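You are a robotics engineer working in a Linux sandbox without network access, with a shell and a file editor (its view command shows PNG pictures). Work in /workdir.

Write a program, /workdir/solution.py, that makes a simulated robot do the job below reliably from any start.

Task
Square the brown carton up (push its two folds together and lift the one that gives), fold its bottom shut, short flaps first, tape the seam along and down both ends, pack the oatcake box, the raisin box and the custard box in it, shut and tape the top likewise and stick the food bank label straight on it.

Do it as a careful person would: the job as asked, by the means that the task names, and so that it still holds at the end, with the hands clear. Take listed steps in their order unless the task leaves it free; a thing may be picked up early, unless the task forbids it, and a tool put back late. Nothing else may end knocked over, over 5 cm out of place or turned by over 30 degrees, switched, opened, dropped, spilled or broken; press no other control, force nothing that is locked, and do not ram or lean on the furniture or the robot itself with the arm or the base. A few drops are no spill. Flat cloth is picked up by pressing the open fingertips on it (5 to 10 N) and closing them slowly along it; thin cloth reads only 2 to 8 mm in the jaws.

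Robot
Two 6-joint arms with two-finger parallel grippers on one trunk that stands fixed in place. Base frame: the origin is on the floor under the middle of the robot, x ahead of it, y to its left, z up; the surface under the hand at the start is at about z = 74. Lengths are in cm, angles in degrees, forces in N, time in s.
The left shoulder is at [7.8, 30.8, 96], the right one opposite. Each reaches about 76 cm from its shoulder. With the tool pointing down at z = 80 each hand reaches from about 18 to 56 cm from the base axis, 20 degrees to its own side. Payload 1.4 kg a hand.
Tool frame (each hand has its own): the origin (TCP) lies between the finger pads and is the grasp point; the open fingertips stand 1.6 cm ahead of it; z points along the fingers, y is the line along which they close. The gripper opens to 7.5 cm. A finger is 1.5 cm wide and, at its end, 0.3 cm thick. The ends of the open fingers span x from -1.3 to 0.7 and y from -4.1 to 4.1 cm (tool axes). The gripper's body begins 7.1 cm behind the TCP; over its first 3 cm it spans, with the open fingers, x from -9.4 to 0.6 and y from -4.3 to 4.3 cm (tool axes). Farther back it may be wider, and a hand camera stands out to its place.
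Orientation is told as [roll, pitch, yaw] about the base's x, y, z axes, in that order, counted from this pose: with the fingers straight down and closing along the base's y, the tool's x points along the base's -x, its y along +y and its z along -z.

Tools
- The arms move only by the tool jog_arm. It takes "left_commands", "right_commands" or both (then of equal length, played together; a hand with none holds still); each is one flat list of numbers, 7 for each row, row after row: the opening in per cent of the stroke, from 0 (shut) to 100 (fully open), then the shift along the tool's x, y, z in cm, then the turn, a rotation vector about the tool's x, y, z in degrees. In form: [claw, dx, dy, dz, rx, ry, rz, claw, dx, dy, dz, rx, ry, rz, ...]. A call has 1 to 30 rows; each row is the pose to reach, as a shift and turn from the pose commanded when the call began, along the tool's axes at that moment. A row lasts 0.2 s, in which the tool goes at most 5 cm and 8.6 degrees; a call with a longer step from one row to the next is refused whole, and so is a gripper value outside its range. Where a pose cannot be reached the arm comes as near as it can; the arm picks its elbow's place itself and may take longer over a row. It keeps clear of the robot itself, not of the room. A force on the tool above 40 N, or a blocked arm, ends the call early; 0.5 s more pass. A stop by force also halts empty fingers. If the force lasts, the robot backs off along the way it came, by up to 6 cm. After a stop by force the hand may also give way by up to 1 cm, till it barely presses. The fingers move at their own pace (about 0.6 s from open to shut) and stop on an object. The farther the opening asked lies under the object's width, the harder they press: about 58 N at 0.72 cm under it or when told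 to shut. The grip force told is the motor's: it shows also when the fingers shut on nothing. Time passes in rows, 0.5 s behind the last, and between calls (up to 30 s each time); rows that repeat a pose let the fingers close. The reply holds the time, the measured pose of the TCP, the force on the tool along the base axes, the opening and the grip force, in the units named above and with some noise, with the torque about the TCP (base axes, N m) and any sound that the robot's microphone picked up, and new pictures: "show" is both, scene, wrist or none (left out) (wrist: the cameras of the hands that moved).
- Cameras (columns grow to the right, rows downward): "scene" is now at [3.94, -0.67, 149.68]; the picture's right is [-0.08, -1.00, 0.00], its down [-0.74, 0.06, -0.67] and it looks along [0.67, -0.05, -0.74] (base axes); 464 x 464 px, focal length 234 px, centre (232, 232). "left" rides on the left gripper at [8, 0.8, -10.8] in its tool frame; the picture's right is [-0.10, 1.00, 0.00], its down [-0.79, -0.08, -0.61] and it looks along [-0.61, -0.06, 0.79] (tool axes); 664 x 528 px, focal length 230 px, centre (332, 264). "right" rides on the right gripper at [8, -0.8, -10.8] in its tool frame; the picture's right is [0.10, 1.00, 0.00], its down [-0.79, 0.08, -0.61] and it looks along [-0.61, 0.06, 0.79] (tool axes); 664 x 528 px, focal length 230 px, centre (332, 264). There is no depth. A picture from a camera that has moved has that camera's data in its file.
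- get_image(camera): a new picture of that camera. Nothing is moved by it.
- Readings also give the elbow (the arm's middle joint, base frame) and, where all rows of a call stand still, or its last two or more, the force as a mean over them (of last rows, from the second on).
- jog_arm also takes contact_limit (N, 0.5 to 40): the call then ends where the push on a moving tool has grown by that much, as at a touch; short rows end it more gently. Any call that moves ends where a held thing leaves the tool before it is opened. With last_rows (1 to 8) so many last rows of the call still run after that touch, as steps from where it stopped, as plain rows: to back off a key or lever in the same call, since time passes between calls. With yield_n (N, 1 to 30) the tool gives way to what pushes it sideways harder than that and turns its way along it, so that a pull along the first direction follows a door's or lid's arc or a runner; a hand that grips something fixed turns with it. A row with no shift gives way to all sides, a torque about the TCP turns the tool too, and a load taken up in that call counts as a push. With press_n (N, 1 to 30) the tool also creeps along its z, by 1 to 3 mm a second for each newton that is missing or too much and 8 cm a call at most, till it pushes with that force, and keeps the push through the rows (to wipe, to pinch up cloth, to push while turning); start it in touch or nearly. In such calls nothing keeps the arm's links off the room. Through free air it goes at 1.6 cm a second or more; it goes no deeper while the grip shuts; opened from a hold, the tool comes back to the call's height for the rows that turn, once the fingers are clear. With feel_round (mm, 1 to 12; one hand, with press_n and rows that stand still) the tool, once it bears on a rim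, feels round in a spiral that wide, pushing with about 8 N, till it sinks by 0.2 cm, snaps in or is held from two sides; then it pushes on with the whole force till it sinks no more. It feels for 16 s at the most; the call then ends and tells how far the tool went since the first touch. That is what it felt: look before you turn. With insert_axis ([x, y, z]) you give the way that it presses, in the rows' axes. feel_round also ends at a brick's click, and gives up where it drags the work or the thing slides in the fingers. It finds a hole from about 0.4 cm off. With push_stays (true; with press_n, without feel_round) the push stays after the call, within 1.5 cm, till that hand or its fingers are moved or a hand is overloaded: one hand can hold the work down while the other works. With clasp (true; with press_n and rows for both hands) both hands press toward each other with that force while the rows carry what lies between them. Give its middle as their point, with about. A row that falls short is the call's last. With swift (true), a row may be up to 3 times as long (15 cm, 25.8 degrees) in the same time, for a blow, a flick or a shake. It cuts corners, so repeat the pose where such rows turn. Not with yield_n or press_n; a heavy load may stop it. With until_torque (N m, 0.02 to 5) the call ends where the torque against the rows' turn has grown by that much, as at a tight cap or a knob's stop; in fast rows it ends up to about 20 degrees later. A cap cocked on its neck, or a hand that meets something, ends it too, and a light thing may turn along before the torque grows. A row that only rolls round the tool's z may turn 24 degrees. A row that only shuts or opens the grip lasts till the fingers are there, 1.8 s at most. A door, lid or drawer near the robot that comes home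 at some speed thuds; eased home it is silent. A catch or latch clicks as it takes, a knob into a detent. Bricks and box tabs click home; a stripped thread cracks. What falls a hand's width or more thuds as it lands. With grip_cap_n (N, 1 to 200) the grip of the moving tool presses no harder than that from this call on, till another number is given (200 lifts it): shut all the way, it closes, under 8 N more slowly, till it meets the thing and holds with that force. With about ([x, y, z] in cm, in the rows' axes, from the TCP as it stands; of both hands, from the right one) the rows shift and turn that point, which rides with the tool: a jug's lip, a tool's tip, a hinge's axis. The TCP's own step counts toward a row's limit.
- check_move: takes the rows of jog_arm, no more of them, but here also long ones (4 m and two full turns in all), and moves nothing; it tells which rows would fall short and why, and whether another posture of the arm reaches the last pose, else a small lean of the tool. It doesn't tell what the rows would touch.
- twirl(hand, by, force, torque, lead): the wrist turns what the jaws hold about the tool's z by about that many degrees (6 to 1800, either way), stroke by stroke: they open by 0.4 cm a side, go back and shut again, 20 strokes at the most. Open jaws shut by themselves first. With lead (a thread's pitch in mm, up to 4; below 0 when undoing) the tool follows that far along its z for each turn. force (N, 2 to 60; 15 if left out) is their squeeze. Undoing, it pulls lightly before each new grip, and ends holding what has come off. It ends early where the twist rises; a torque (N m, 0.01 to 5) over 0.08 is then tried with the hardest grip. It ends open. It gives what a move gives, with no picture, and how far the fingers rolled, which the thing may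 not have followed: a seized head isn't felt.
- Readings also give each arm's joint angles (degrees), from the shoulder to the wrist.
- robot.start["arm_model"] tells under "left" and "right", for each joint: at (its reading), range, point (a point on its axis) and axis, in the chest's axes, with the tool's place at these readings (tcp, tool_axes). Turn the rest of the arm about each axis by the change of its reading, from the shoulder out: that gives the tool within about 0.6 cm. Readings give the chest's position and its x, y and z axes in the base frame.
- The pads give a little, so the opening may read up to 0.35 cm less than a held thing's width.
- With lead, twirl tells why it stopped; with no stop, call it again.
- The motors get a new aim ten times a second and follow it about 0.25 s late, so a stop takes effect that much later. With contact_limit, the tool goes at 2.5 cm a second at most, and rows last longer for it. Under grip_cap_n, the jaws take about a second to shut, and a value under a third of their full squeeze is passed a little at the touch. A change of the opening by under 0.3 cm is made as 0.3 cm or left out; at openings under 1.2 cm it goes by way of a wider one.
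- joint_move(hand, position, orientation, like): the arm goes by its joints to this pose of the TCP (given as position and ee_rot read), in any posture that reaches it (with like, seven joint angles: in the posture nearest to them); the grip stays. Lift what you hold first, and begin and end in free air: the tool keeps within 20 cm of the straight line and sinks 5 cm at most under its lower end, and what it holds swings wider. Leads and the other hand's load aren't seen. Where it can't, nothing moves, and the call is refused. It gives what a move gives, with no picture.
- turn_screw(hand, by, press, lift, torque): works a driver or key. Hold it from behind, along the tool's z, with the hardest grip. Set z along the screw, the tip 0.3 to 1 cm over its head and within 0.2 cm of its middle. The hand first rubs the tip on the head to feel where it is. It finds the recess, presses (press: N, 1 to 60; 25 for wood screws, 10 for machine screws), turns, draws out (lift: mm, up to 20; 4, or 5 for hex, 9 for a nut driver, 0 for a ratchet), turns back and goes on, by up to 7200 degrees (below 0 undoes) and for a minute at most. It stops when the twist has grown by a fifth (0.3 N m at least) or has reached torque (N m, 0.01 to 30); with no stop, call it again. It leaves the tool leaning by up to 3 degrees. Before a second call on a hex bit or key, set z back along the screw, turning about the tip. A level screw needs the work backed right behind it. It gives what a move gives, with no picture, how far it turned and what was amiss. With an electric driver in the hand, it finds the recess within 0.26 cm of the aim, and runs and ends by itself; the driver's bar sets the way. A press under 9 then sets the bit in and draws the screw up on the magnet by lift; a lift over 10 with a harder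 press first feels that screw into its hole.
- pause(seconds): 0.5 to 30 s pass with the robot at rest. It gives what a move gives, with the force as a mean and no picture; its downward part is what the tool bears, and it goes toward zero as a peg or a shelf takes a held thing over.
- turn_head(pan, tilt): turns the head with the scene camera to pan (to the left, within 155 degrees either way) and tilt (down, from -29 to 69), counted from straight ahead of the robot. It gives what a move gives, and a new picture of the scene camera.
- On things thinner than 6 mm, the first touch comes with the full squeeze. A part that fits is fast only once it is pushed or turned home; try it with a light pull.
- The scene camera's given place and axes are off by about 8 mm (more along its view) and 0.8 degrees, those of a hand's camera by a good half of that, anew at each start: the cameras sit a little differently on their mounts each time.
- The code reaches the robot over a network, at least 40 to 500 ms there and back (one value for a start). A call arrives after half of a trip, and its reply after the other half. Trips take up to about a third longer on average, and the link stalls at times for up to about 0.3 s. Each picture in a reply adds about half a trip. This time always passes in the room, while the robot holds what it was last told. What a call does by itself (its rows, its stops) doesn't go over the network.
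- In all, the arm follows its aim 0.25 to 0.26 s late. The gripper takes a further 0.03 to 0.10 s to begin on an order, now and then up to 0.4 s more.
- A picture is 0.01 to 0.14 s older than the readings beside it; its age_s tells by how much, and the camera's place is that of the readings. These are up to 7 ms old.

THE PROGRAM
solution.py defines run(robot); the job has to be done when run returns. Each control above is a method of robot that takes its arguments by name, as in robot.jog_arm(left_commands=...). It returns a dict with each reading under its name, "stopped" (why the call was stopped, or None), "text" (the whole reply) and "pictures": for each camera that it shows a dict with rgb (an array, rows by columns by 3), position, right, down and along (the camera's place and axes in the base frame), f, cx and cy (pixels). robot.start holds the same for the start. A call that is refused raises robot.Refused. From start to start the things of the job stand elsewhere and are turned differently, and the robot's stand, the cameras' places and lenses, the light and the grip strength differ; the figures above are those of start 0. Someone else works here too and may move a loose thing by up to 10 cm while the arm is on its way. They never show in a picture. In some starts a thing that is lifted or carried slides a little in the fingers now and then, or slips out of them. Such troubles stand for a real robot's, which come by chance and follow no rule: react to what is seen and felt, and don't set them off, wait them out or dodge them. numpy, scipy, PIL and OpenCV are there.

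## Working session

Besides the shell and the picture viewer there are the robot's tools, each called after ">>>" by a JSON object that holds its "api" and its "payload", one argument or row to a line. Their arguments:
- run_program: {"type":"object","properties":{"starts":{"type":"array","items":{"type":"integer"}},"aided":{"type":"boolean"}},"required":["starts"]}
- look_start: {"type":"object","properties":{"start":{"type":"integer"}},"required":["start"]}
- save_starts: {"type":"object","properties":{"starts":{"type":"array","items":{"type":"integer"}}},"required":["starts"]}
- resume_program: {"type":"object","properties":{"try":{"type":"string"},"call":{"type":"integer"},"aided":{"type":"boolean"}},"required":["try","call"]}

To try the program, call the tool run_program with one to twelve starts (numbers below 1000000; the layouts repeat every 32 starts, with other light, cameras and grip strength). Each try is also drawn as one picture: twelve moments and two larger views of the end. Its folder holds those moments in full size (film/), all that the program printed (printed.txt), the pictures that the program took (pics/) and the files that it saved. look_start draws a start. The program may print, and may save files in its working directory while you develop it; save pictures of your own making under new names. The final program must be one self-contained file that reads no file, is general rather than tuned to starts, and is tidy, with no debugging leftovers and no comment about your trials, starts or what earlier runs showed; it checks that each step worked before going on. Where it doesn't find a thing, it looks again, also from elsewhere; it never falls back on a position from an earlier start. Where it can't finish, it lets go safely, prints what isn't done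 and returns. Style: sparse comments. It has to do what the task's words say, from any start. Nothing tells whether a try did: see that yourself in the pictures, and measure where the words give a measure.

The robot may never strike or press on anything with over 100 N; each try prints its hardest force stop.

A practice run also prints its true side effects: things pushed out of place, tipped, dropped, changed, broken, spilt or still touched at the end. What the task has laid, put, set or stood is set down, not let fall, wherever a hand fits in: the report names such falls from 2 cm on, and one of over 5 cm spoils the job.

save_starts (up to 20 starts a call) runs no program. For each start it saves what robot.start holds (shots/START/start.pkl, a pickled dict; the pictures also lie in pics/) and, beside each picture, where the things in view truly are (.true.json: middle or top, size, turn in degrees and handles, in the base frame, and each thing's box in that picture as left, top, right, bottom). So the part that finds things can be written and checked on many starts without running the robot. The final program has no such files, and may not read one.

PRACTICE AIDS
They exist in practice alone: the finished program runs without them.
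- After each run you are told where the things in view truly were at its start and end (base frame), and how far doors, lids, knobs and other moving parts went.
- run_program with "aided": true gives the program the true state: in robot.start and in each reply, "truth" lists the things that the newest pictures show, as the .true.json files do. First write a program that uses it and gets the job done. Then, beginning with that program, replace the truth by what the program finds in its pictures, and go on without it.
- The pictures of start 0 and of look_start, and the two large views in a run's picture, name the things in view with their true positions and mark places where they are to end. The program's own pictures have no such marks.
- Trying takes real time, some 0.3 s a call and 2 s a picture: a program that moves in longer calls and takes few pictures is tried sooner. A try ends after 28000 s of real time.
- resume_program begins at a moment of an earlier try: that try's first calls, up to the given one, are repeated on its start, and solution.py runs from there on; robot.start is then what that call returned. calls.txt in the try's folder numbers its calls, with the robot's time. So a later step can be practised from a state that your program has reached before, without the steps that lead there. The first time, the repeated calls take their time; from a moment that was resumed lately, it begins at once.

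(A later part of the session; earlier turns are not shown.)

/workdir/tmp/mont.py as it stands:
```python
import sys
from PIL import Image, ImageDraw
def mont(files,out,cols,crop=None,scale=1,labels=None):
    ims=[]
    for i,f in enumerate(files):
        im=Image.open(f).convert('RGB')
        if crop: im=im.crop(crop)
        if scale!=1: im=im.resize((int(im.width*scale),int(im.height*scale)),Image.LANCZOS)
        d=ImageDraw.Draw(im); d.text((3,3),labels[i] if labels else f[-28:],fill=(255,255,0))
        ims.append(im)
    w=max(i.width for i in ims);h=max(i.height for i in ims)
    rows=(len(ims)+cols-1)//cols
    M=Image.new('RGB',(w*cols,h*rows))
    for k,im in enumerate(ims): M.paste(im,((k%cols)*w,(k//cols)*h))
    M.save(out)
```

View /workdir/tmp/m.png

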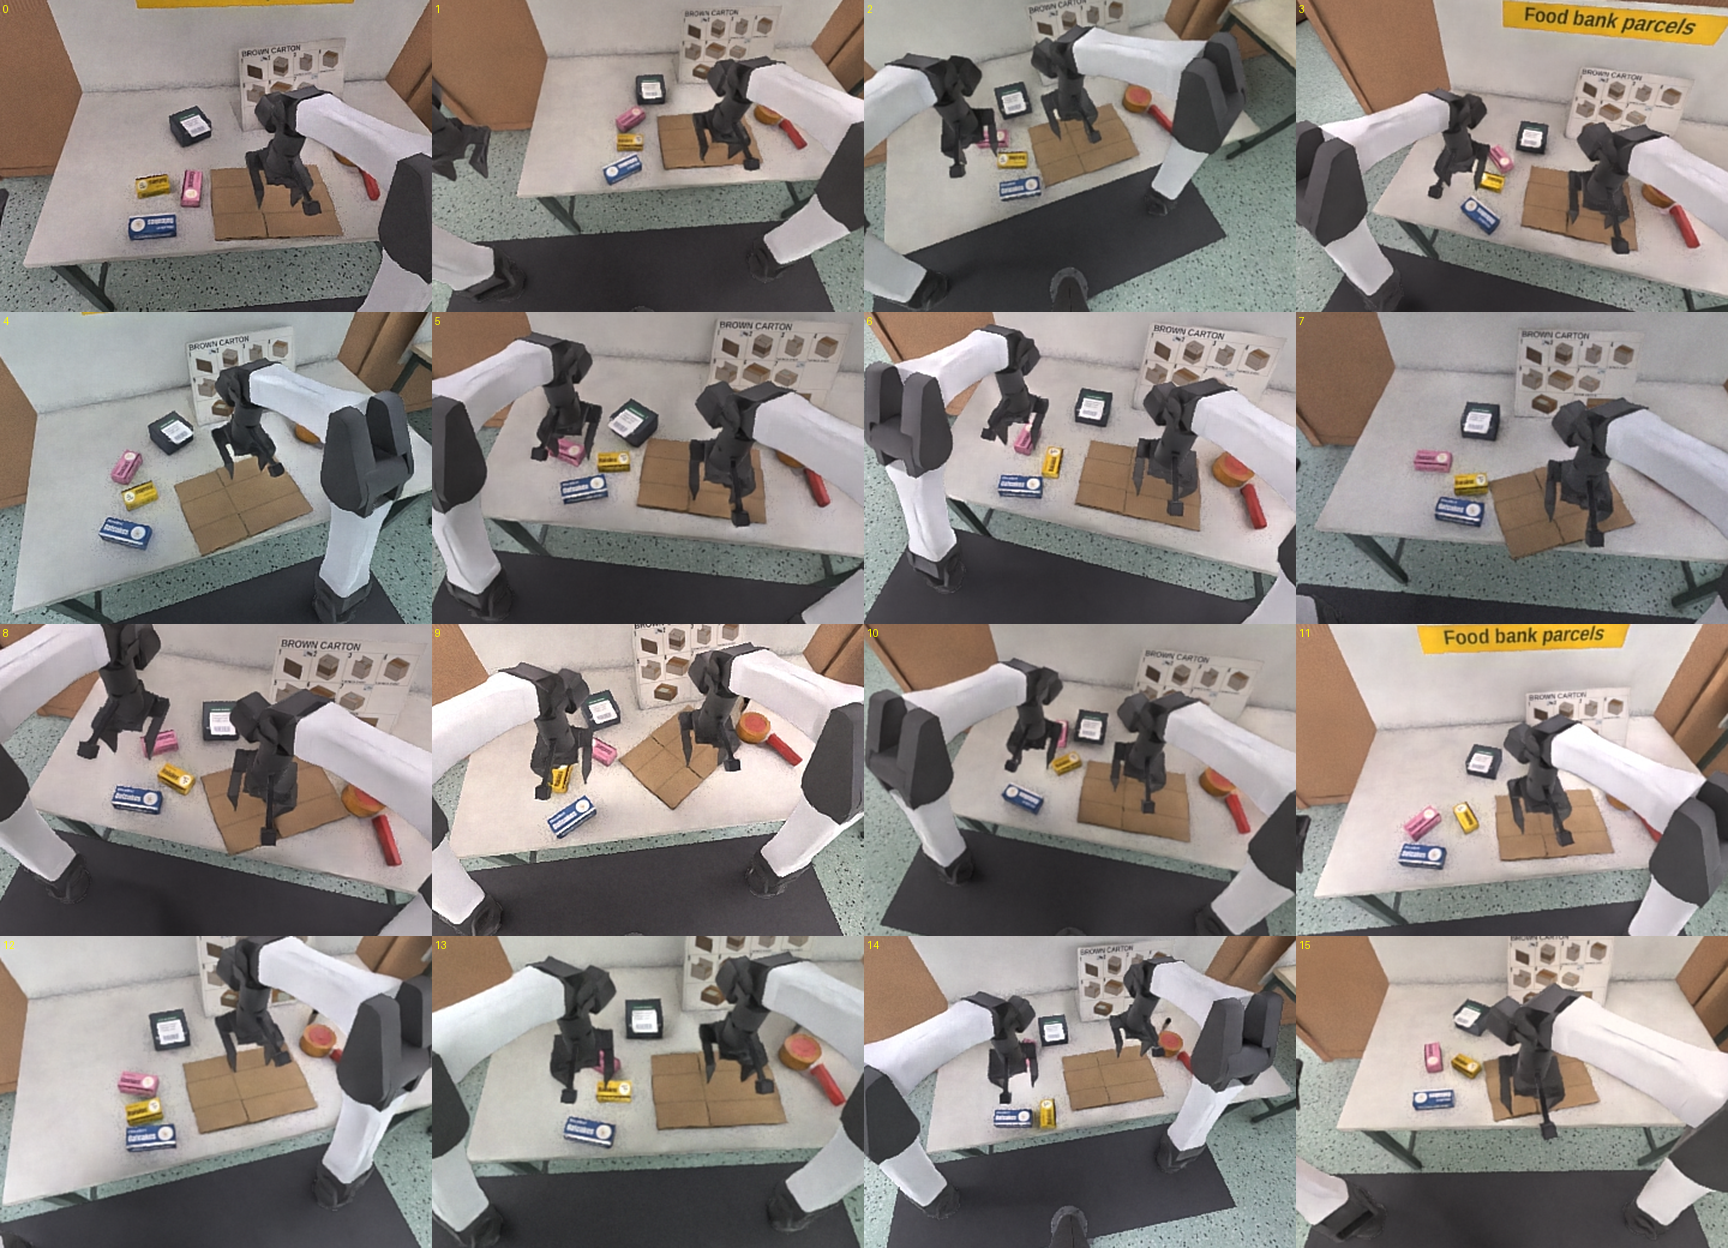

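```bash
cd /workdir; python3 -c "
import json
for i in range(32):
    T={}
    for c in ['scene','left','right']:
        for t in json.load(open(f'shots/{i}/pics/000_{c}.true.json'))['things']: T[t['name']]=t
    if 'red tape gun' in T: print(i,T['red tape gun'])
print(T.keys())
"
python3 -c "
import pickle
for i in range(32):
    d=pickle.load(open(f'shots/{i}/start.pkl','rb'))
    print(i,d['left_position'],d['right_position'],d['chest position'],d['head pan, tilt'],d['pictures']['scene']['position'],d['pictures']['scene']['f'],d['pictures']['left']['f'],d['pictures']['right']['f'],d['pictures']['scene']['rgb'].shape)
"
```

```text
2 {'name': 'red tape gun', 'centre': [43.4, -49.6, 76.9], 'size': [30.7, 12.5, 5.8], 'yaw': 10.0, 'tilt': 0, 'foot_top_z': [74.0, 79.8], 'handles': [[34.5, -52.9, 76.9]], 'box': [0, 156, 142, 320]}
3 {'name': 'red tape gun', 'centre': [53.4, -44.6, 76.9], 'size': [30.7, 12.5, 5.8], 'yaw': 10.0, 'tilt': 0, 'foot_top_z': [74.0, 79.8], 'handles': [[44.5, -47.9, 76.9]], 'box': [22, 175, 180, 335]}
6 {'name': 'red tape gun', 'centre': [53.4, -39.6, 76.9], 'size': [30.7, 12.5, 5.8], 'yaw': 10.0, 'tilt': 0, 'foot_top_z': [74.0, 79.8], 'handles': [[44.5, -42.9, 76.9]], 'box': [77, 196, 203, 319]}
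8 {'name': 'red tape gun', 'centre': [42.3, -37.7, 76.9], 'size': [30.7, 12.5, 5.8], 'yaw': 11.0, 'tilt': 0, 'foot_top_z': [74.0, 79.8], 'handles': [[33.5, -41.2, 76.9]], 'box': [0, 141, 164, 330]}
9 {'name': 'red tape gun', 'centre': [52.9, -52.0, 76.9], 'size': [30.7, 12.5, 5.8], 'yaw': 24.0, 'tilt': 0, 'foot_top_z': [74.0, 79.8], 'handles': [[45.1, -57.3, 76.9]], 'box': [32, 216, 203, 328]}
10 {'name': 'red tape gun', 'centre': [48.4, -44.6, 76.9], 'size': [30.7, 12.5, 5.8], 'yaw': 10.0, 'tilt': 0, 'foot_top_z': [74.0, 79.8], 'handles': [[39.5, -47.9, 76.9]], 'box': [0, 133, 162, 318]}
12 {'name': 'red tape gun', 'centre': [48.4, -54.6, 76.9], 'size': [30.7, 12.5, 5.8], 'yaw': 10.0, 'tilt': 0, 'foot_top_z': [74.0, 79.8], 'handles': [[39.5, -57.9, 76.9]], 'box': [5, 126, 173, 313]}
13 {'name': 'red tape gun', 'centre': [48.4, -54.6, 76.9], 'size': [30.7, 12.5, 5.8], 'yaw': 10.0, 'tilt': 0, 'foot_top_z': [74.0, 79.8], 'handles': [[39.5, -57.9, 76.9]], 'box': [0, 137, 162, 328]}
14 {'name': 'red tape gun', 'centre': [48.4, -54.6, 76.9], 'size': [30.7, 12.5, 5.8], 'yaw': 10.0, 'tilt': 0, 'foot_top_z': [74.0, 79.8], 'handles': [[39.5, -57.9, 76.9]], 'box': [0, 115, 194, 326]}
18 {'name': 'red tape gun', 'centre': [41.2, -53.9, 76.9], 'size': [30.7, 12.5, 5.8], 'yaw': 25.0, 'tilt': 0, 'foot_top_z': [74.0, 79.8], 'handles': [[33.5, -59.4, 76.9]], 'box': [0, 130, 113, 288]}
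19 {'name': 'red tape gun', 'centre': [47.8, -44.8, 76.9], 'size': [30.7, 12.5, 5.8], 'yaw': 30.0, 'tilt': 0, 'foot_top_z': [74.0, 79.8], 'handles': [[40.5, -50.9, 76.9]], 'box': [3, 156, 192, 314]}
20 {'name': 'red tape gun', 'centre': [49.1, -41.6, 76.9], 'size': [30.7, 12.5, 5.8], 'yaw': -8.0, 'tilt': 0, 'foot_top_z': [74.0, 79.8], 'handles': [[39.6, -42.0, 76.9]], 'box': [62, 181, 191, 341]}
21 {'name': 'red tape gun', 'centre': [52.1, -43.5, 76.9], 'size': [30.7, 12.5, 5.8], 'yaw': 14.0, 'tilt': 0, 'foot_top_z': [74.0, 79.8], 'handles': [[43.5, -47.5, 76.9]], 'box': [0, 158, 173, 330]}
22 {'name': 'red tape gun', 'centre': [48.8, -49.7, 76.9], 'size': [30.7, 12.5, 5.8], 'yaw': 3.0, 'tilt': 0, 'foot_top_z': [74.0, 79.8], 'handles': [[39.6, -51.9, 76.9]], 'box': [30, 115, 189, 308]}
24 {'name': 'red tape gun', 'centre': [48.8, -49.0, 76.9], 'size': [30.7, 12.5, 5.8], 'yaw': 20.0, 'tilt': 0, 'foot_top_z': [74.0, 79.8], 'handles': [[40.6, -53.9, 76.9]], 'box': [0, 153, 161, 330]}
25 {'name': 'red tape gun', 'centre': [41.3, -41.1, 76.9], 'size': [30.7, 12.5, 5.8], 'yaw': 25.0, 'tilt': 0, 'foot_top_z': [74.0, 79.8], 'handles': [[33.5, -46.6, 76.9]], 'box': [0, 115, 186, 318]}
27 {'name': 'red tape gun', 'centre': [53.4, -39.6, 76.9], 'size': [30.7, 12.5, 5.8], 'yaw': 10.0, 'tilt': 0, 'foot_top_z': [74.0, 79.8], 'handles': [[44.5, -42.9, 76.9]], 'box': [48, 206, 201, 354]}
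29 {'name': 'red tape gun', 'centre': [45.9, -41.5, 76.9], 'size': [30.7, 12.5, 5.8], 'yaw': 28.0, 'tilt': 0, 'foot_top_z': [74.0, 79.8], 'handles': [[38.5, -47.5, 76.9]], 'box': [0, 160, 179, 327]}
dict_keys(['brown carton', 'oatcake box', 'brown carton inside', 'raisin box', 'custard box', 'food bank label', 'brown carton left bottom flap', 'brown carton front bottom flap', 'brown carton left wall', 'brown carton back bottom flap', 'brown carton back wall', 'brown carton left top flap', 'brown carton front top flap', 'brown carton back top flap', 'label feeder'])
0 [28.42, 42.66, 95.36] [34.15, -19.65, 95.61] [0.0, -0.0, 96.0] [-4.5, 48.1] [  3.94  -0.67 149.68] 233.6 230.4 230.4 (464, 464, 3)
1 [29.39, 40.72, 97.66] [31.98, -23.09, 95.57] [-0.01, 0.0, 95.98] [-3.5, 57.4] [  2.9   -0.45 148.38] 191.4 230.4 230.4 (464, 464, 3)
2 [31.27, 11.46, 95.66] [30.45, -13.72, 95.57] [0.02, 0.0, 96.0] [-20.1, 62.9] [  1.78  -2.34 147.7 ] 178.0 230.4 230.4 (464, 464, 3)
3 [33.5, 20.57, 95.58] [30.54, -13.48, 95.57] [0.0, 0.0, 96.01] [13.1, 49.1] [  3.64   1.92 149.54] 190.0 230.4 230.4 (464, 464, 3)
4 [36.43, 47.12, 95.36] [37.7, -23.21, 95.54] [-0.0, 0.0, 95.99] [-16.2, 51.7] [  3.27  -2.28 149.17] 227.5 230.4 230.4 (464, 464, 3)
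5 [37.62, 20.02, 95.57] [30.0, -13.43, 95.63] [-0.0, -0.01, 96.0] [6.1, 56.5] [  2.99   0.82 148.51] 233.4 230.4 230.4 (464, 464, 3)
6 [38.27, 23.39, 95.6] [31.61, -10.51, 95.6] [-0.01, -0.01, 96.01] [13.9, 55.8] [  2.89   1.86 148.6 ] 220.8 230.4 230.4 (464, 464, 3)
7 [24.77, 47.91, 99.24] [30.77, -12.69, 95.62] [0.0, -0.0, 96.0] [4.8, 52.7] [  3.45   0.67 149.02] 235.9 230.4 230.4 (464, 464, 3)
8 [31.92, 23.24, 100.84] [26.8, -4.42, 95.62] [-0.0, -0.0, 95.99] [12.0, 59.7] [  2.47   1.51 148.08] 228.1 230.4 230.4 (464, 464, 3)
9 [31.87, 11.13, 95.56] [33.05, -21.47, 95.6] [-0.01, 0.02, 95.99] [-6.7, 60.0] [  2.54  -0.85 148.05] 213.4 230.4 230.4 (464, 464, 3)
10 [35.09, 17.96, 95.63] [31.98, -9.29, 95.57] [0.0, -0.01, 96.01] [10.5, 58.0] [  2.71   1.35 148.3 ] 191.2 230.4 230.4 (464, 464, 3)
11 [27.26, 44.9, 95.45] [30.69, -12.86, 99.2] [0.01, 0.0, 95.99] [-4.8, 48.1] [  3.95  -0.72 149.69] 206.7 230.4 230.4 (464, 464, 3)
12 [28.57, 42.21, 95.28] [34.63, -19.82, 97.75] [0.0, -0.0, 95.99] [-14.0, 58.3] [  2.59  -1.8  148.27] 228.2 230.4 230.4 (464, 464, 3)
13 [32.49, 9.23, 95.64] [33.21, -21.26, 95.55] [0.02, 0.0, 96.0] [-2.5, 59.9] [  2.59  -0.31 148.06] 234.9 230.4 230.4 (464, 464, 3)
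14 [31.56, 9.13, 95.65] [37.13, -26.6, 95.57] [0.0, 0.0, 96.0] [-9.3, 61.1] [  2.35  -1.14 147.91] 175.6 230.4 230.4 (464, 464, 3)
15 [30.26, 54.98, 95.73] [26.68, -6.58, 100.51] [-0.0, -0.02, 96.0] [-0.5, 57.7] [ 2.8800e+00 -6.0000e-02  1.4834e+02] 202.0 230.4 230.4 (464, 464, 3)
16 [29.47, 15.57, 99.92] [25.79, -8.71, 101.62] [-0.01, -0.0, 96.0] [5.7, 53.7] [  3.32   0.8  148.89] 218.0 230.4 230.4 (464, 464, 3)
17 [26.78, 4.98, 99.4] [29.49, -15.61, 100.53] [0.01, 0.01, 95.99] [-13.7, 63.7] [  1.91  -1.58 147.6 ] 204.2 230.4 230.4 (464, 464, 3)
18 [28.33, 43.67, 100.79] [35.47, -17.28, 95.58] [0.0, 0.0, 96.01] [5.0, 61.2] [  2.4    0.62 147.89] 181.0 230.4 230.4 (464, 464, 3)
19 [31.82, 53.32, 95.66] [30.6, -13.17, 99.17] [0.02, 0.0, 95.99] [4.9, 58.6] [  2.75   0.63 148.23] 230.2 230.4 230.4 (464, 464, 3)
20 [34.02, 20.1, 95.62] [31.01, -11.2, 95.6] [-0.01, -0.01, 96.01] [7.8, 58.4] [  2.73   1.   148.25] 218.5 230.4 230.4 (464, 464, 3)
21 [28.98, 17.06, 98.19] [32.72, -7.76, 95.59] [-0.0, 0.01, 95.99] [12.0, 55.8] [  2.94   1.6  148.6 ] 186.7 230.4 230.4 (464, 464, 3)
22 [31.31, 11.01, 95.63] [34.88, -18.52, 95.58] [-0.02, -0.01, 96.01] [-4.9, 59.5] [  2.63  -0.61 148.11] 202.5 230.4 230.4 (464, 464, 3)
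23 [25.6, 9.5, 100.72] [28.92, -16.72, 102.43] [0.01, -0.02, 96.0] [-6.9, 58.9] [  2.67  -0.88 148.19] 239.6 230.4 230.4 (464, 464, 3)
24 [32.57, 52.67, 95.62] [31.42, -11.36, 95.64] [0.02, 0.0, 95.99] [5.6, 56.3] [  3.01   0.75 148.53] 236.1 230.4 230.4 (464, 464, 3)
25 [35.18, 18.4, 95.61] [31.41, -11.19, 95.63] [-0.01, -0.0, 96.01] [16.4, 61.3] [  2.13   1.97 147.89] 237.6 230.4 230.4 (464, 464, 3)
26 [28.57, 42.69, 95.46] [28.41, -17.43, 102.82] [-0.0, 0.01, 96.0] [-14.3, 52.9] [  3.21  -1.99 149.  ] 202.3 230.4 230.4 (464, 464, 3)
27 [32.12, 23.0, 99.12] [32.15, -8.68, 95.65] [0.0, 0.0, 96.0] [5.1, 55.5] [  3.12   0.7  148.63] 206.9 230.4 230.4 (464, 464, 3)
28 [35.85, 16.97, 95.58] [25.22, -9.25, 100.01] [0.02, 0.01, 95.99] [-2.2, 59.3] [  2.67  -0.27 148.13] 223.0 230.4 230.4 (464, 464, 3)
29 [34.45, 19.16, 95.63] [27.22, -4.62, 95.65] [-0.01, -0.0, 96.0] [7.3, 57.4] [  2.86   0.95 148.38] 194.5 230.4 230.4 (464, 464, 3)
30 [26.93, 45.35, 95.39] [30.68, -12.99, 95.59] [0.0, -0.02, 95.99] [-6.5, 59.8] [  2.57  -0.82 148.07] 196.5 230.4 230.4 (464, 464, 3)
31 [29.6, 40.07, 95.27] [34.69, -24.07, 95.59] [0.0, 0.01, 95.98] [-6.2, 57.1] [  2.92  -0.81 148.42] 208.4 230.4 230.4 (464, 464, 3)
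```

View /workdir/tmp/m2.png

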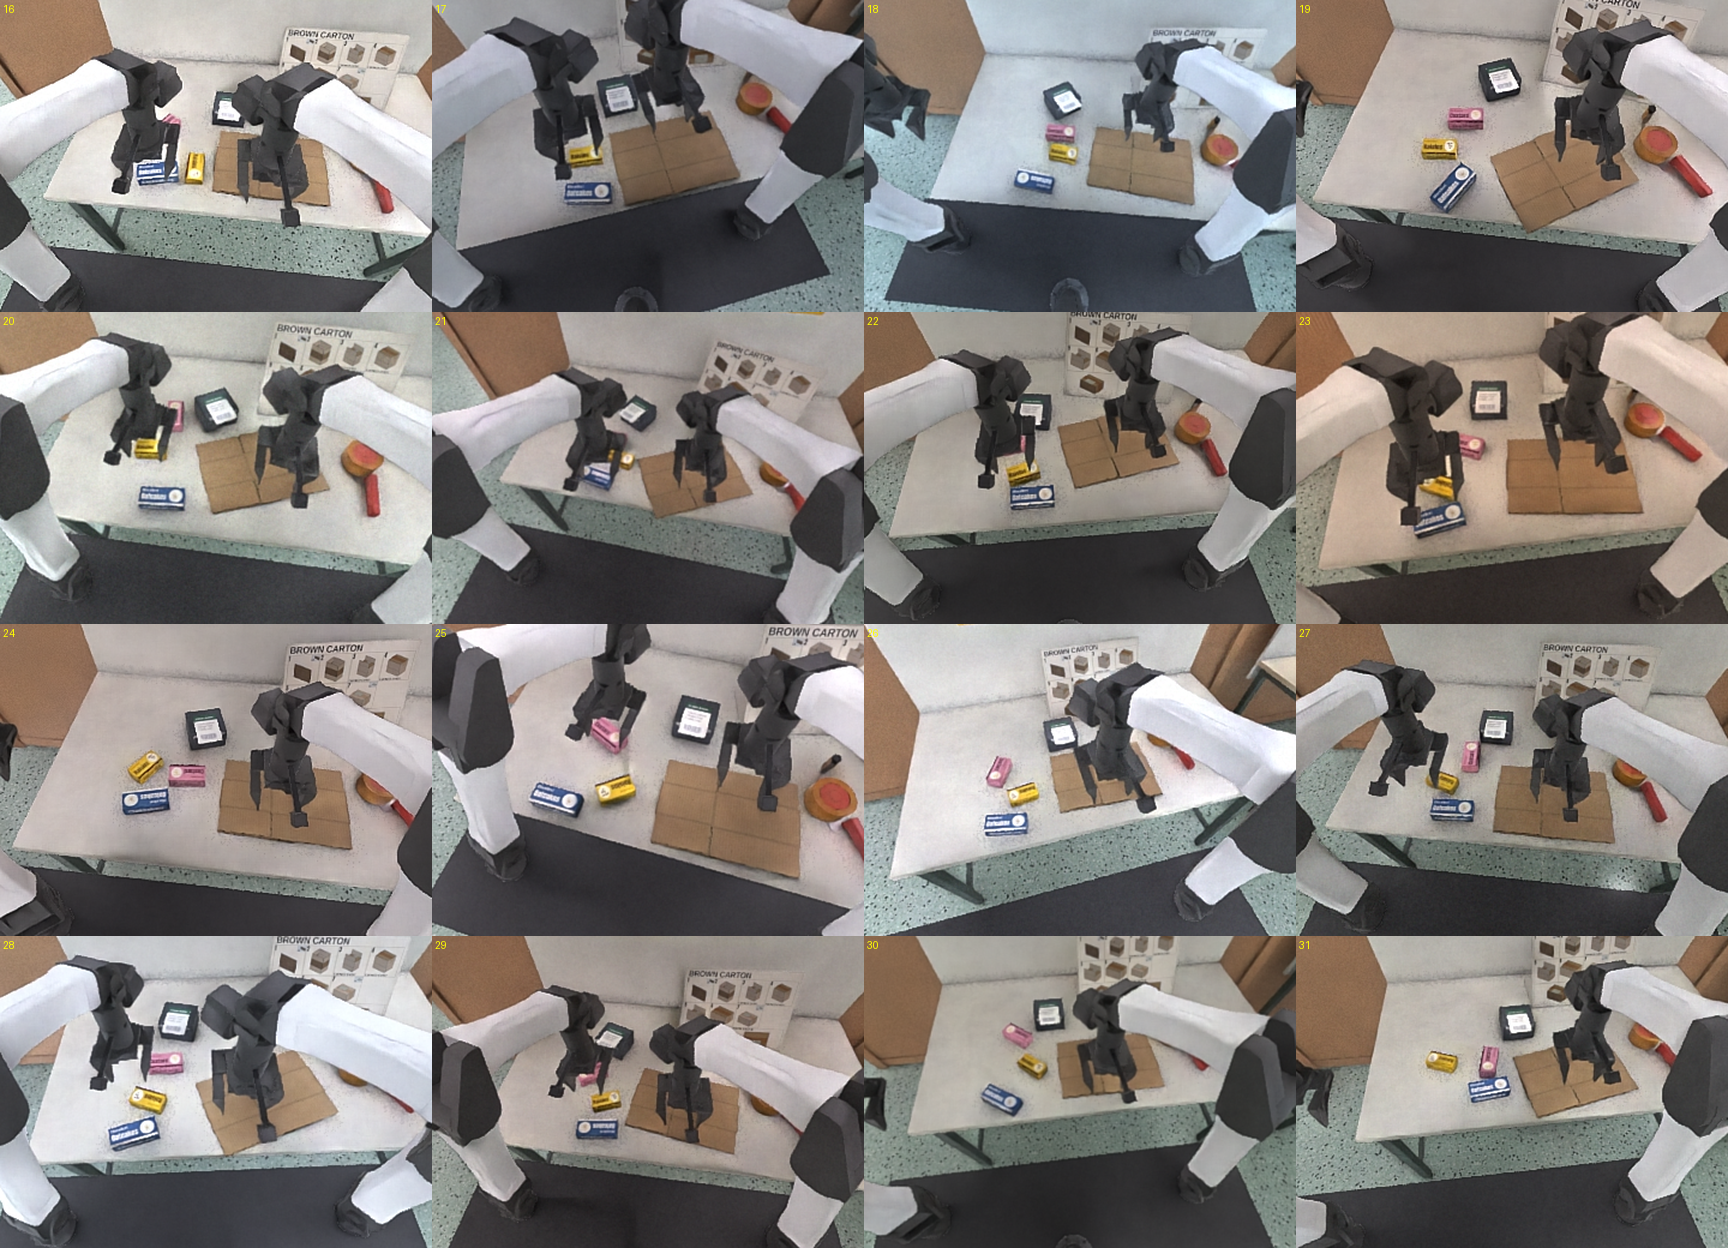

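```bash
cd /workdir; mkdir -p src; cat > src/core0.py <<'E'
import numpy as np
from scipy.spatial.transform import Rotation as Rot

R0 = np.diag([-1.0, 1.0, -1.0])
def A(*v): return np.array(v, float)
def rpy(r, p, y): return Rot.from_euler('xyz', [r, p, y], degrees=True).as_matrix() @ R0
def rotv(v): return Rot.from_rotvec(v, degrees=True).as_matrix()
def logr(R): return Rot.from_matrix(R).as_rotvec(degrees=True)
def unit(v): return np.asarray(v, float) / np.linalg.norm(v)
def frame(z, x):
    z = unit(z); x = unit(np.asarray(x, float) - z * np.dot(x, z))
    return np.column_stack([x, np.cross(z, x), z])

class Bot:
    def __init__(s, robot):
        s.r = robot; s.last = robot.start; s.cmd = {}; s.grip = {}
        for h in ('left', 'right'):
            s.cmd[h] = s.pose(h); s.grip[h] = 100
    def pose(s, h):
        return A(*s.last[h + '_position']), rpy(*s.last[h + '_ee_rot'])
    def go(s, step=4.0, turn=7.0, hold=0, **kw):
        goals = {h: kw.pop(h) for h in ('left', 'right') if h in kw}
        n = 1
        for h, g in goals.items():
            p, R = s.cmd[h]
            n = max(n, int(np.ceil(np.linalg.norm(g[0] - p) / step)), int(np.ceil(np.linalg.norm(logr(R.T @ g[1])) / turn)))
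        paths = {}
        for h, g in goals.items():
            p, R = s.cmd[h]; w = logr(R.T @ g[1]); c = g[2] if len(g) > 2 else s.grip[h]
            paths[h] = [(p + (g[0] - p) * k / n, R @ rotv(w * k / n), c) for k in range(1, n + 1)]
            paths[h] += [paths[h][-1]] * hold
        return s.play(paths, **kw)
    def play(s, paths, **kw):
        n = len(next(iter(paths.values())))
        for i in range(0, n, 30):
            args = {}
            for h, path in paths.items():
                p, R = s.cmd[h]; rows = []
                for q, Q, c in path[i:i + 30]:
                    rows += [float(c)] + list(map(float, R.T @ (q - p))) + list(map(float, logr(R.T @ Q)))
                args[h + '_commands'] = rows
            k = dict(kw)
            if i + 30 < n: k.pop('show', None)
            s.last = s.r.jog_arm(**args, **k)
            for h, path in paths.items():
                q, Q, c = path[i:i + 30][-1]; s.cmd[h] = (q, Q); s.grip[h] = c
            if s.last['stopped']: break
        return s.last
E
cat > src/exp1.py <<'E'
def run(robot):
    b = Bot(robot)
    print(robot.start['truth'])
    r = b.go(left=(A(30,40,100),rpy(0,0,0)), right=(A(30,-40,105),rpy(0,0,0)), show='both')
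    print(r['text']); print(r.keys())
    r = b.go(right=(A(55,-22,92),rpy(0,-40,0)), show='both')
    print(r['text'])
    r = b.go(right=(A(58,-22,100),rpy(0,-25,0)), show='wrist')
    r = b.go(right=(A(52,-22,104),rpy(0,-10,0)), show='wrist')
    print(r['text'])
    r = b.go(right=(A(45,-50,95),rpy(0,0,0)), show='wrist')
    r = b.go(right=(A(52,-50,88),rpy(0,10,0)), show='wrist')
    r = b.go(right=(A(55,-40,88),rpy(0,0,-60)), show='wrist')
    print(r['text'])
    r = b.go(right=(A(50,-60,88),rpy(0,0,70)), show='wrist')
    print(r['text'])
    r = b.go(left=(A(52,0,92),rpy(0,0,0)), show='both')
    r = b.go(left=(A(58,0,88),rpy(0,0,0)), show='wrist')
    print(r['text'])
    r = b.go(left=(A(50,12,86),rpy(0,-20,-70)), show='wrist')
    print(r['text'])
    r = b.go(left=(A(50,12,60+30),rpy(0,0,0)))
    r = b.go(left=(A(90,12,60+30),rpy(0,0,0)))
    print(r['text'], r['stopped'])
    print(robot.check_move(left_commands=[100,-40,0,0,0,0,0])['text'])
E
cat src/core0.py src/exp1.py > solution.py
```

```text
(no output)
```

>>> {"api": "run_program", "payload": {
  "starts": [2],
  "aided": true
}}

```text
start 2: the program ran to its end; ended at 28 s after 14 calls; force stops 0; side effects: none; picture: runs/003_start2/film.png
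truly, at the start (base frame, cm): brown carton middle [37.0, -12.5, 74.2], turned -90.0 degrees; oatcake box middle [26.3, 6.2, 76.0], turned -99.0 degrees; brown carton inside top [32.5, -12.5, 81.8], turned -90.0 degrees; raisin box middle [37.3, 6.3, 75.8], turned 72.0 degrees; custard box middle [48.2, 11.4, 76.1], turned -106.0 degrees; food bank label middle [59.0, 0.0, 81.5], turned -90.0 degrees; brown carton left bottom flap middle [28.5, -9.0, 74.8], turned to 0.0 degrees (shut 90.0, open 0.0); brown carton front bottom flap middle [28.1, -12.5, 74.2], turned to 0.0 degrees (shut 90.0, open 0.0); brown carton left wall middle [37.0, -9.0, 74.8], turned to 2.0 degrees (shut 90.0, open 0.0); brown carton back bottom flap middle [28.1, -27.5, 75.1], turned to 0.0 degrees (shut 90.0, open 0.0); brown carton back wall middle [37.0, -27.5, 75.1], turned to 178.0 degrees (shut 90.0, open 0.0); brown carton left top flap middle [45.5, -9.0, 74.8], turned to 0.0 degrees (shut 90.0, open 0.0); brown carton front top flap middle [45.9, -12.5, 74.2], turned to 0.0 degrees (shut 90.0, open 0.0); brown carton back top flap middle [45.9, -27.5, 75.1], turned to 0.0 degrees (shut 90.0, open 0.0); label feeder middle [61.6, 0.0, 77.7], turned -90.0 degrees; red tape gun middle [43.4, -49.6, 76.9], turned 10.0 degrees
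truly, at the end (base frame, cm): oatcake box middle [26.3, 6.2, 76.0], turned -99.0 degrees; brown carton inside top [32.5, -12.5, 81.8], turned -90.0 degrees; raisin box middle [37.3, 6.3, 75.8], turned 72.0 degrees; custard box middle [48.2, 11.4, 76.1], turned -106.0 degrees; food bank label middle [59.0, 0.0, 81.5], turned -90.0 degrees; red tape gun middle [43.4, -49.6, 76.9], turned 10.0 degrees; brown carton back top flap middle [45.9, -27.5, 75.1], turned to 0.0 degrees (shut 90.0, open 0.0); carton leaflet middle [77.9, -35.0, 87.3], turned -90.0 degrees; brown carton right wall middle [37.0, -31.0, 74.4], turned to 2.0 degrees (shut 90.0, open 0.0); label feeder middle [61.6, 0.0, 77.7], turned -90.0 degrees; brown carton back wall middle [37.0, -27.5, 75.1], turned to 178.0 degrees (shut 90.0, open 0.0); brown carton right bottom flap middle [28.5, -31.0, 74.4], turned to -0.0 degrees (shut 90.0, open 0.0); brown carton left top flap middle [45.5, -9.0, 74.8], turned to 0.0 degrees (shut 90.0, open 0.0); brown carton left wall middle [37.0, -9.0, 74.8], turned to 2.0 degrees (shut 90.0, open 0.0); brown carton back bottom flap middle [28.1, -27.5, 75.1], turned to 0.0 degrees (shut 90.0, open 0.0); brown carton front top flap middle [45.9, -12.5, 74.2], turned to 0.0 degrees (shut 90.0, open 0.0)
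truly, parts that move: brown carton left bottom flap turns from 90 (shut) to 0 (open) degrees: 0 at the start, 0 to 0 on the way, 0 at the end; brown carton front bottom flap turns from 90 (shut) to 0 (open) degrees: 0 at the start, 0 to 0 on the way, 0 at the end; brown carton left wall turns from 90 (shut) to 0 (open) degrees: 2 at the start, 2 to 2 on the way, 2 at the end; brown carton back bottom flap turns from 90 (shut) to 0 (open) degrees: 0 at the start, 0 to 0 on the way, 0 at the end; brown carton back wall turns from 90 (shut) to 0 (open) degrees: 178 at the start, 178 to 178 on the way, 178 at the end; brown carton left top flap turns from 90 (shut) to 0 (open) degrees: 0 at the start, 0 to 0 on the way, 0 at the end; brown carton front top flap turns from 90 (shut) to 0 (open) degrees: 0 at the start, 0 to 0 on the way, 0 at the end; brown carton back top flap turns from 90 (shut) to 0 (open) degrees: 0 at the start, 0 to 0 on the way, 0 at the end
.72, 112.3]
left hand out of reach, approached as far as the arm can: row 1 (row 1: joint 4 at its end (1 is at the shoulder); short by 2.5 cm and 0.0 degrees)
right_position: [53.85, -55.47, 83.97]
right_ee_rot: [-19.3, -7.5, 70.8]
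right_force: [4.1, -2.1, -1.0]
right_wrist_torque: [0.02, 0.04, -0.06]
right_grip_width: 7.49
right_finger_force: 0.1
right_joint angles: [-26.3, 48.2, 0.0, 70.4, 42.9, 80.6, -94.3]
right_elbow: [25.4, -39.61, 113.61]
left joints allow a turn about the tool's z of: [10.0, -90.0]
chest position: [0.02, 0.0, 96.0]
chest axes: [[1.0, 0.0, 0.0], [0.0, 1.0, 0.0], [0.0, 0.0, 1.0]]
head pan, tilt: [-20.1, 62.9]
t: 23.3
left_position: [37.35, 22.42, 91.05]
left_ee_rot: [-0.3, -19.8, -69.7]
left_force: [4.4, -1.5, 1.3]
left_wrist_torque: [0.12, 0.05, 0.09]
left_grip_width: 7.49
left_finger_force: 0.1
left_joint angles: [11.3, 8.4, 0.0, 110.7, 50.5, 73.1, -56.9]
left_elbow: [11.71, 28.9, 122.1]
right_position: [53.85, -55.47, 83.97]
right_ee_rot: [-19.3, -7.5, 70.8]
right_force: [3.8, -1.5, -0.8]
right_wrist_torque: [0.03, 0.05, -0.06]
right_grip_width: 7.49
right_finger_force: 0.1
right_joint angles: [-26.3, 48.2, 0.0, 70.4, 42.9, 80.6, -94.3]
right_elbow: [25.4, -39.61, 113.61]
left joints allow a turn about the tool's z of: [60.0, -190.0]
chest position: [0.02, 0.0, 96.0]
chest axes: [[1.0, 0.0, 0.0], [0.0, 1.0, 0.0], [0.0, 0.0, 1.0]]
head pan, tilt: [-20.1, 62.9]
t: 27.4
left_position: [47.23, 21.99, 95.75]
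left_ee_rot: [-1.0, -1.6, 0.0]
left_force: [-12.3, 0.4, -4.2]
left_wrist_torque: [-0.06, -0.07, 0.04]
left_grip_width: 7.49
left_finger_force: 0.1
left_joint angles: [9.7, 45.9, 0.0, 45.2, 87.1, 89.3, 9.7]
left_elbow: [26.7, 26.49, 114.39]
left hand out of reach, approached as far as the arm can: row 3 (row 3: joint 4 at its end (1 is at the shoulder); short by 2.1 cm and 0.0 degrees)
right_position: [53.84, -55.47, 83.97]
right_ee_rot: [-19.3, -7.5, 70.8]
right_force: [2.7, -0.8, -0.9]
right_wrist_torque: [-0.02, 0.06, -0.03]
right_grip_width: 7.49
right_finger_force: 0.1
right_joint angles: [-26.3, 48.2, 0.0, 70.4, 42.9, 80.6, -94.3]
right_elbow: [25.4, -39.61, 113.61]
left joints allow a turn about the tool's z of: [130.0, -110.0]
chest position: [0.02, 0.0, 96.0]
chest axes: [[1.0, 0.0, 0.0], [0.0, 1.0, 0.0], [0.0, 0.0, 1.0]]
head pan, tilt: [-20.1, 62.9] None
left hand would fall short: row 1 (row 1: joint 4 at its end (1 is at the shoulder); short by 39.8 cm and 0.0 degrees; no clear posture reaches the last pose from here)
```

```bash
cd /workdir; ls -R runs/003_start2 | head -80; cat runs/003_start2/calls.txt; grep -v "^right_\(wrist\|grip\|finger\|elbow\)\|^left_\(wrist\|grip\|finger\|elbow\)\|^chest\|^head" runs/003_start2/printed.txt | cut -c1-400 | head -80
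```

```text
runs/003_start2:
calls.txt
film
film.png
pics
printed.txt
solution.py

runs/003_start2/film:
00_0s.png
01_2s.png
02_2s.png
03_5s.png
04_10s.png
05_10s.png
06_17s.png
07_17s.png
08_19s.png
09_26s.png
10_26s.png
11_28s.png

runs/003_start2/pics:
000_left.json
000_left.png
000_right.json
000_right.png
000_scene.json
000_scene.png
001_left.json
001_left.png
001_right.json
001_right.png
001_scene.json
001_scene.png
002_right.json
002_right.png
002_scene.json
002_scene.png
003_right.json
003_right.png
004_right.json
004_right.png
005_right.json
005_right.png
006_right.json
006_right.png
008_right.json
008_right.png
009_right.json
009_right.png
011_left.json
011_left.png
011_scene.json
011_scene.png
012_left.json
012_left.png
013_left.json
013_left.png
1 2.0 s jog_arm
2 4.6 s jog_arm
3 5.9 s jog_arm
4 6.8 s jog_arm
5 9.1 s jog_arm
6 10.2 s jog_arm
7 12.7 s jog_arm
8 17.2 s jog_arm
9 19.4 s jog_arm
10 20.4 s jog_arm
11 23.3 s jog_arm
12 26.1 s jog_arm
13 27.4 s jog_arm
14 27.5 s check_move
[{'name': 'brown carton', 'centre': [37.0, -12.5, 74.2], 'size': [22.0, 10.1, 0.4], 'yaw': -90.0, 'tilt': 0, 'foot_top_z': [74.0, 74.3]}, {'name': 'oatcake box', 'centre': [26.3, 6.2, 76.0], 'size': [13.0, 5.6, 4.0], 'yaw': -99.0, 'tilt': 0, 'foot_top_z': [74.0, 78.0]}, {'name': 'brown carton inside', 'top': [32.5, -12.5, 81.8], 'size': [20.8, 13.8], 'yaw': -90.0}, {'name': 'raisin box', 'centre':
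t: 2.0
left_position: [30.03, 36.45, 99.1]
left_ee_rot: [0.2, 0.2, 0.1]
left_force: [-4.2, -1.8, -4.0]
left_joint angles: [-12.7, 4.3, 0.0, 97.6, 78.2, 90.2, -12.6]
right_position: [30.06, -35.65, 103.31]
right_ee_rot: [-0.4, -0.7, -0.3]
right_force: [-3.9, 1.5, -1.2]
right_joint angles: [-11.1, 4.3, 0.0, 87.9, 87.0, 90.3, -10.8]
right hand out of reach, approached as far as the arm can: row 7 (row 7: joint 4 at its end (1 is at the shoulder); short by 1.2 cm and 0.0 degrees)
left joints allow a turn about the tool's z of: [110.0, -140.0]
right joints allow a turn about the tool's z of: [130.0, -110.0]
dict_keys(['stopped', 'text', 't', 'left_position', 'left_ee_rot', 'left_force', 'left_wrist_torque', 'left_grip_width', 'left_finger_force', 'left_joint angles', 'left_elbow', 'right_position', 'right_ee_rot', 'right_force', 'right_wrist_torque', 'right_grip_width', 'right_finger_force', 'right_joint angles', 'right_elbow', 'right hand out of reach, approached as far as the arm can', "left joints
t: 4.6
left_position: [30.07, 36.45, 99.14]
left_ee_rot: [0.2, 0.1, 0.2]
left_force: [-1.7, -0.9, -1.5]
left_joint angles: [-12.7, 4.3, 0.0, 97.5, 78.2, 90.2, -12.5]
right_position: [54.54, -17.78, 90.64]
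right_ee_rot: [0.3, -39.4, 0.2]
right_force: [-7.5, -3.4, -0.1]
right_joint angles: [16.3, 28.0, 0.0, 92.4, 21.3, 99.8, 12.5]
right joints allow a turn about the tool's z of: [100.0, -130.0]
t: 6.8
left_position: [30.07, 36.45, 99.14]
left_ee_rot: [0.2, 0.0, 0.2]
left_force: [-1.1, -1.5, -2.3]
left_joint angles: [-12.7, 4.3, 0.0, 97.5, 78.2, 90.2, -12.5]
right_position: [57.51, -17.53, 98.34]
right_ee_rot: [-0.3, -26.0, 0.3]
right_force: [-5.0, -0.7, -0.8]
right_joint angles: [14.6, 57.5, 0.0, 18.6, 78.6, 96.5, 12.9]
right hand out of reach, approached as far as the arm can: row 1 (row 1: the arm can't take that pose from this posture; short by 2.1 cm and 4.0 degrees)
right joints allow a turn about the tool's z of: [100.0, -130.0]
t: 12.7
left_position: [30.07, 36.45, 99.14]
left_ee_rot: [0.2, 0.0, 0.2]
left_force: [-1.8, -2.0, -1.9]
left_joint angles: [-12.7, 4.3, 0.0, 97.5, 78.2, 90.2, -12.5]
right_position: [58.6, -35.61, 86.08]
right_ee_rot: [18.8, -9.6, -61.5]
right_force: [8.9, -2.5, -0.5]
right_joint angles: [-11.2, 49.8, 0.0, 62.6, 47.2, 85.1, 49.5]
right joints allow a turn about the tool's z of: [60.0, -170.0]
t: 17.2
left_position: [30.07, 36.45, 99.14]
left_ee_rot: [0.2, 0.0, 0.1]
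left_force: [-1.7, -0.5, -2.4]
left_joint angles: [-12.7, 4.3, 0.0, 97.5, 78.2, 90.2, -12.5]
right_position: [53.84, -55.47, 83.95]
right_ee_rot: [-19.3, -7.5, 70.8]
right_force: [0.0, 0.9, -0.6]
right_joint angles: [-26.3, 48.3, 0.0, 70.4, 42.9, 80.6, -94.3]
right joints allow a turn about the tool's z of: [220.0, -20.0]
t: 20.4
left_position: [45.73, 10.12, 93.52]
left_ee_rot: [-1.3, -2.0, -0.2]
left_force: [4.4, -3.0, 1.8]
left_joint angles: [24.1, 51.9, 0.0, 39.4, 86.3, 89.6, 23.9]
left hand out of reach, approached as far as the arm can: row 1 (row 1: joint 4 at its end (1 is at the shoulder); short by 2.5 cm and 0.0 degrees)
right_position: [53.85, -55.47, 83.97]
right_ee_rot: [-19.3, -7.5, 70.8]
right_force: [4.1, -2.1, -1.0]
right_joint angles: [-26.3, 48.2, 0.0, 70.4, 42.9, 80.6, -94.3]
left joints allow a turn about the tool's z of: [10.0, -90.0]
t: 23.3
left_position: [37.35, 22.42, 91.05]
left_ee_rot: [-0.3, -19.8, -69.7]
left_force: [4.4, -1.5, 1.3]
left_joint angles: [11.3, 8.4, 0.0, 110.7, 50.5, 73.1, -56.9]
right_position: [53.85, -55.47, 83.97]
right_ee_rot: [-19.3, -7.5, 70.8]
right_force: [3.8, -1.5, -0.8]
right_joint angles: [-26.3, 48.2, 0.0, 70.4, 42.9, 80.6, -94.3]
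left joints allow a turn about the tool's z of: [60.0, -190.0]
t: 27.4
left_position: [47.23, 21.99, 95.75]
left_ee_rot: [-1.0, -1.6, 0.0]
left_force: [-12.3, 0.4, -4.2]
```

View /workdir/runs/003_start2/film.png

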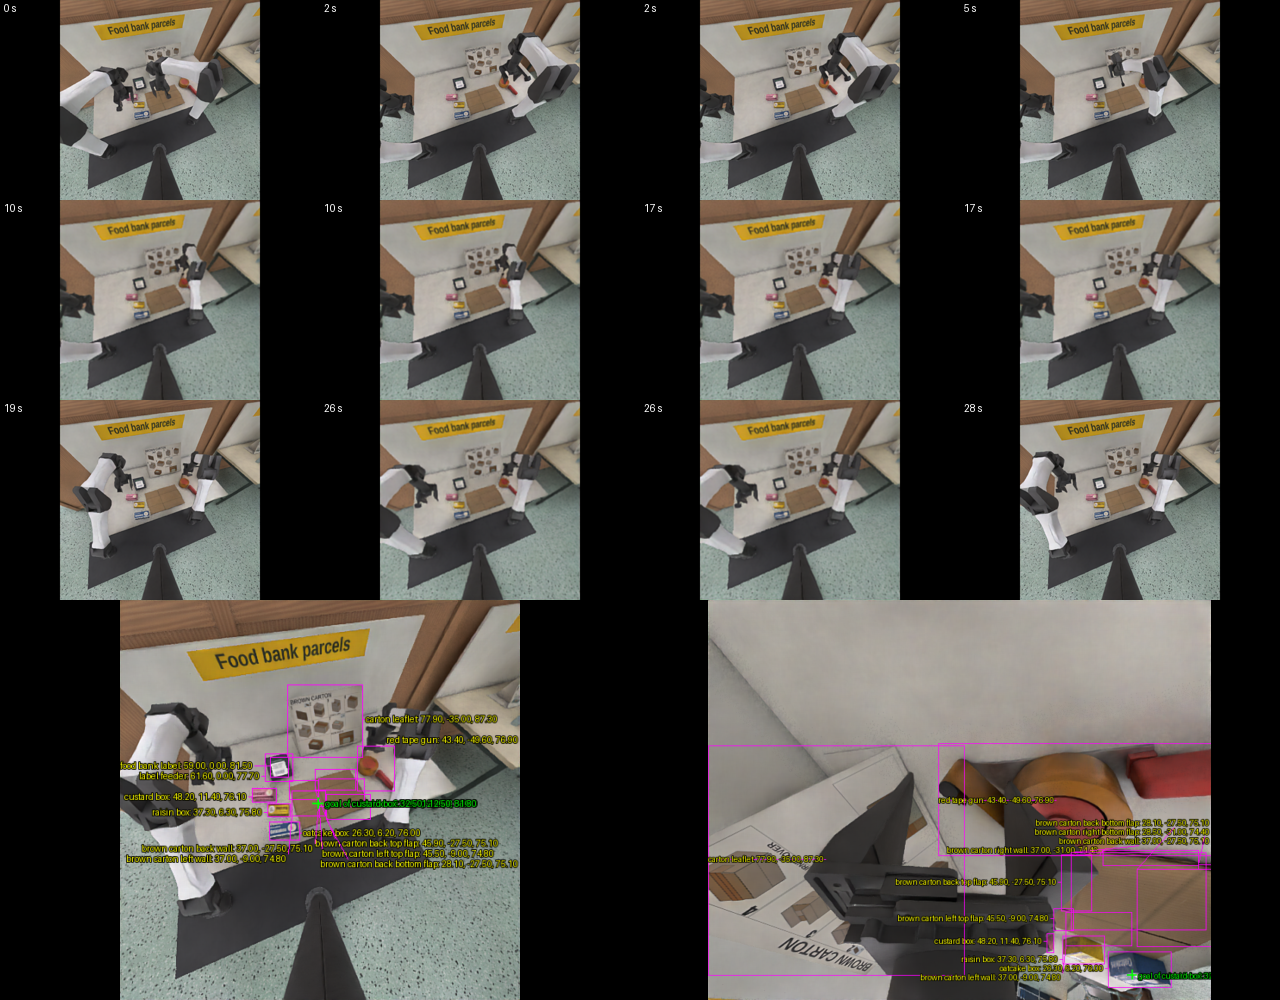

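```bash
cd /workdir; python3 -c "
import sys; sys.path.insert(0,'tmp')
from mont import *
d='runs/003_start2/pics/'
fs=['002_right','003_right','005_right','006_right','008_right','009_right']
mont([d+f+'.png' for f in fs],'tmp/m.png',3,labels=fs)
"
```

```text
(no output)
```

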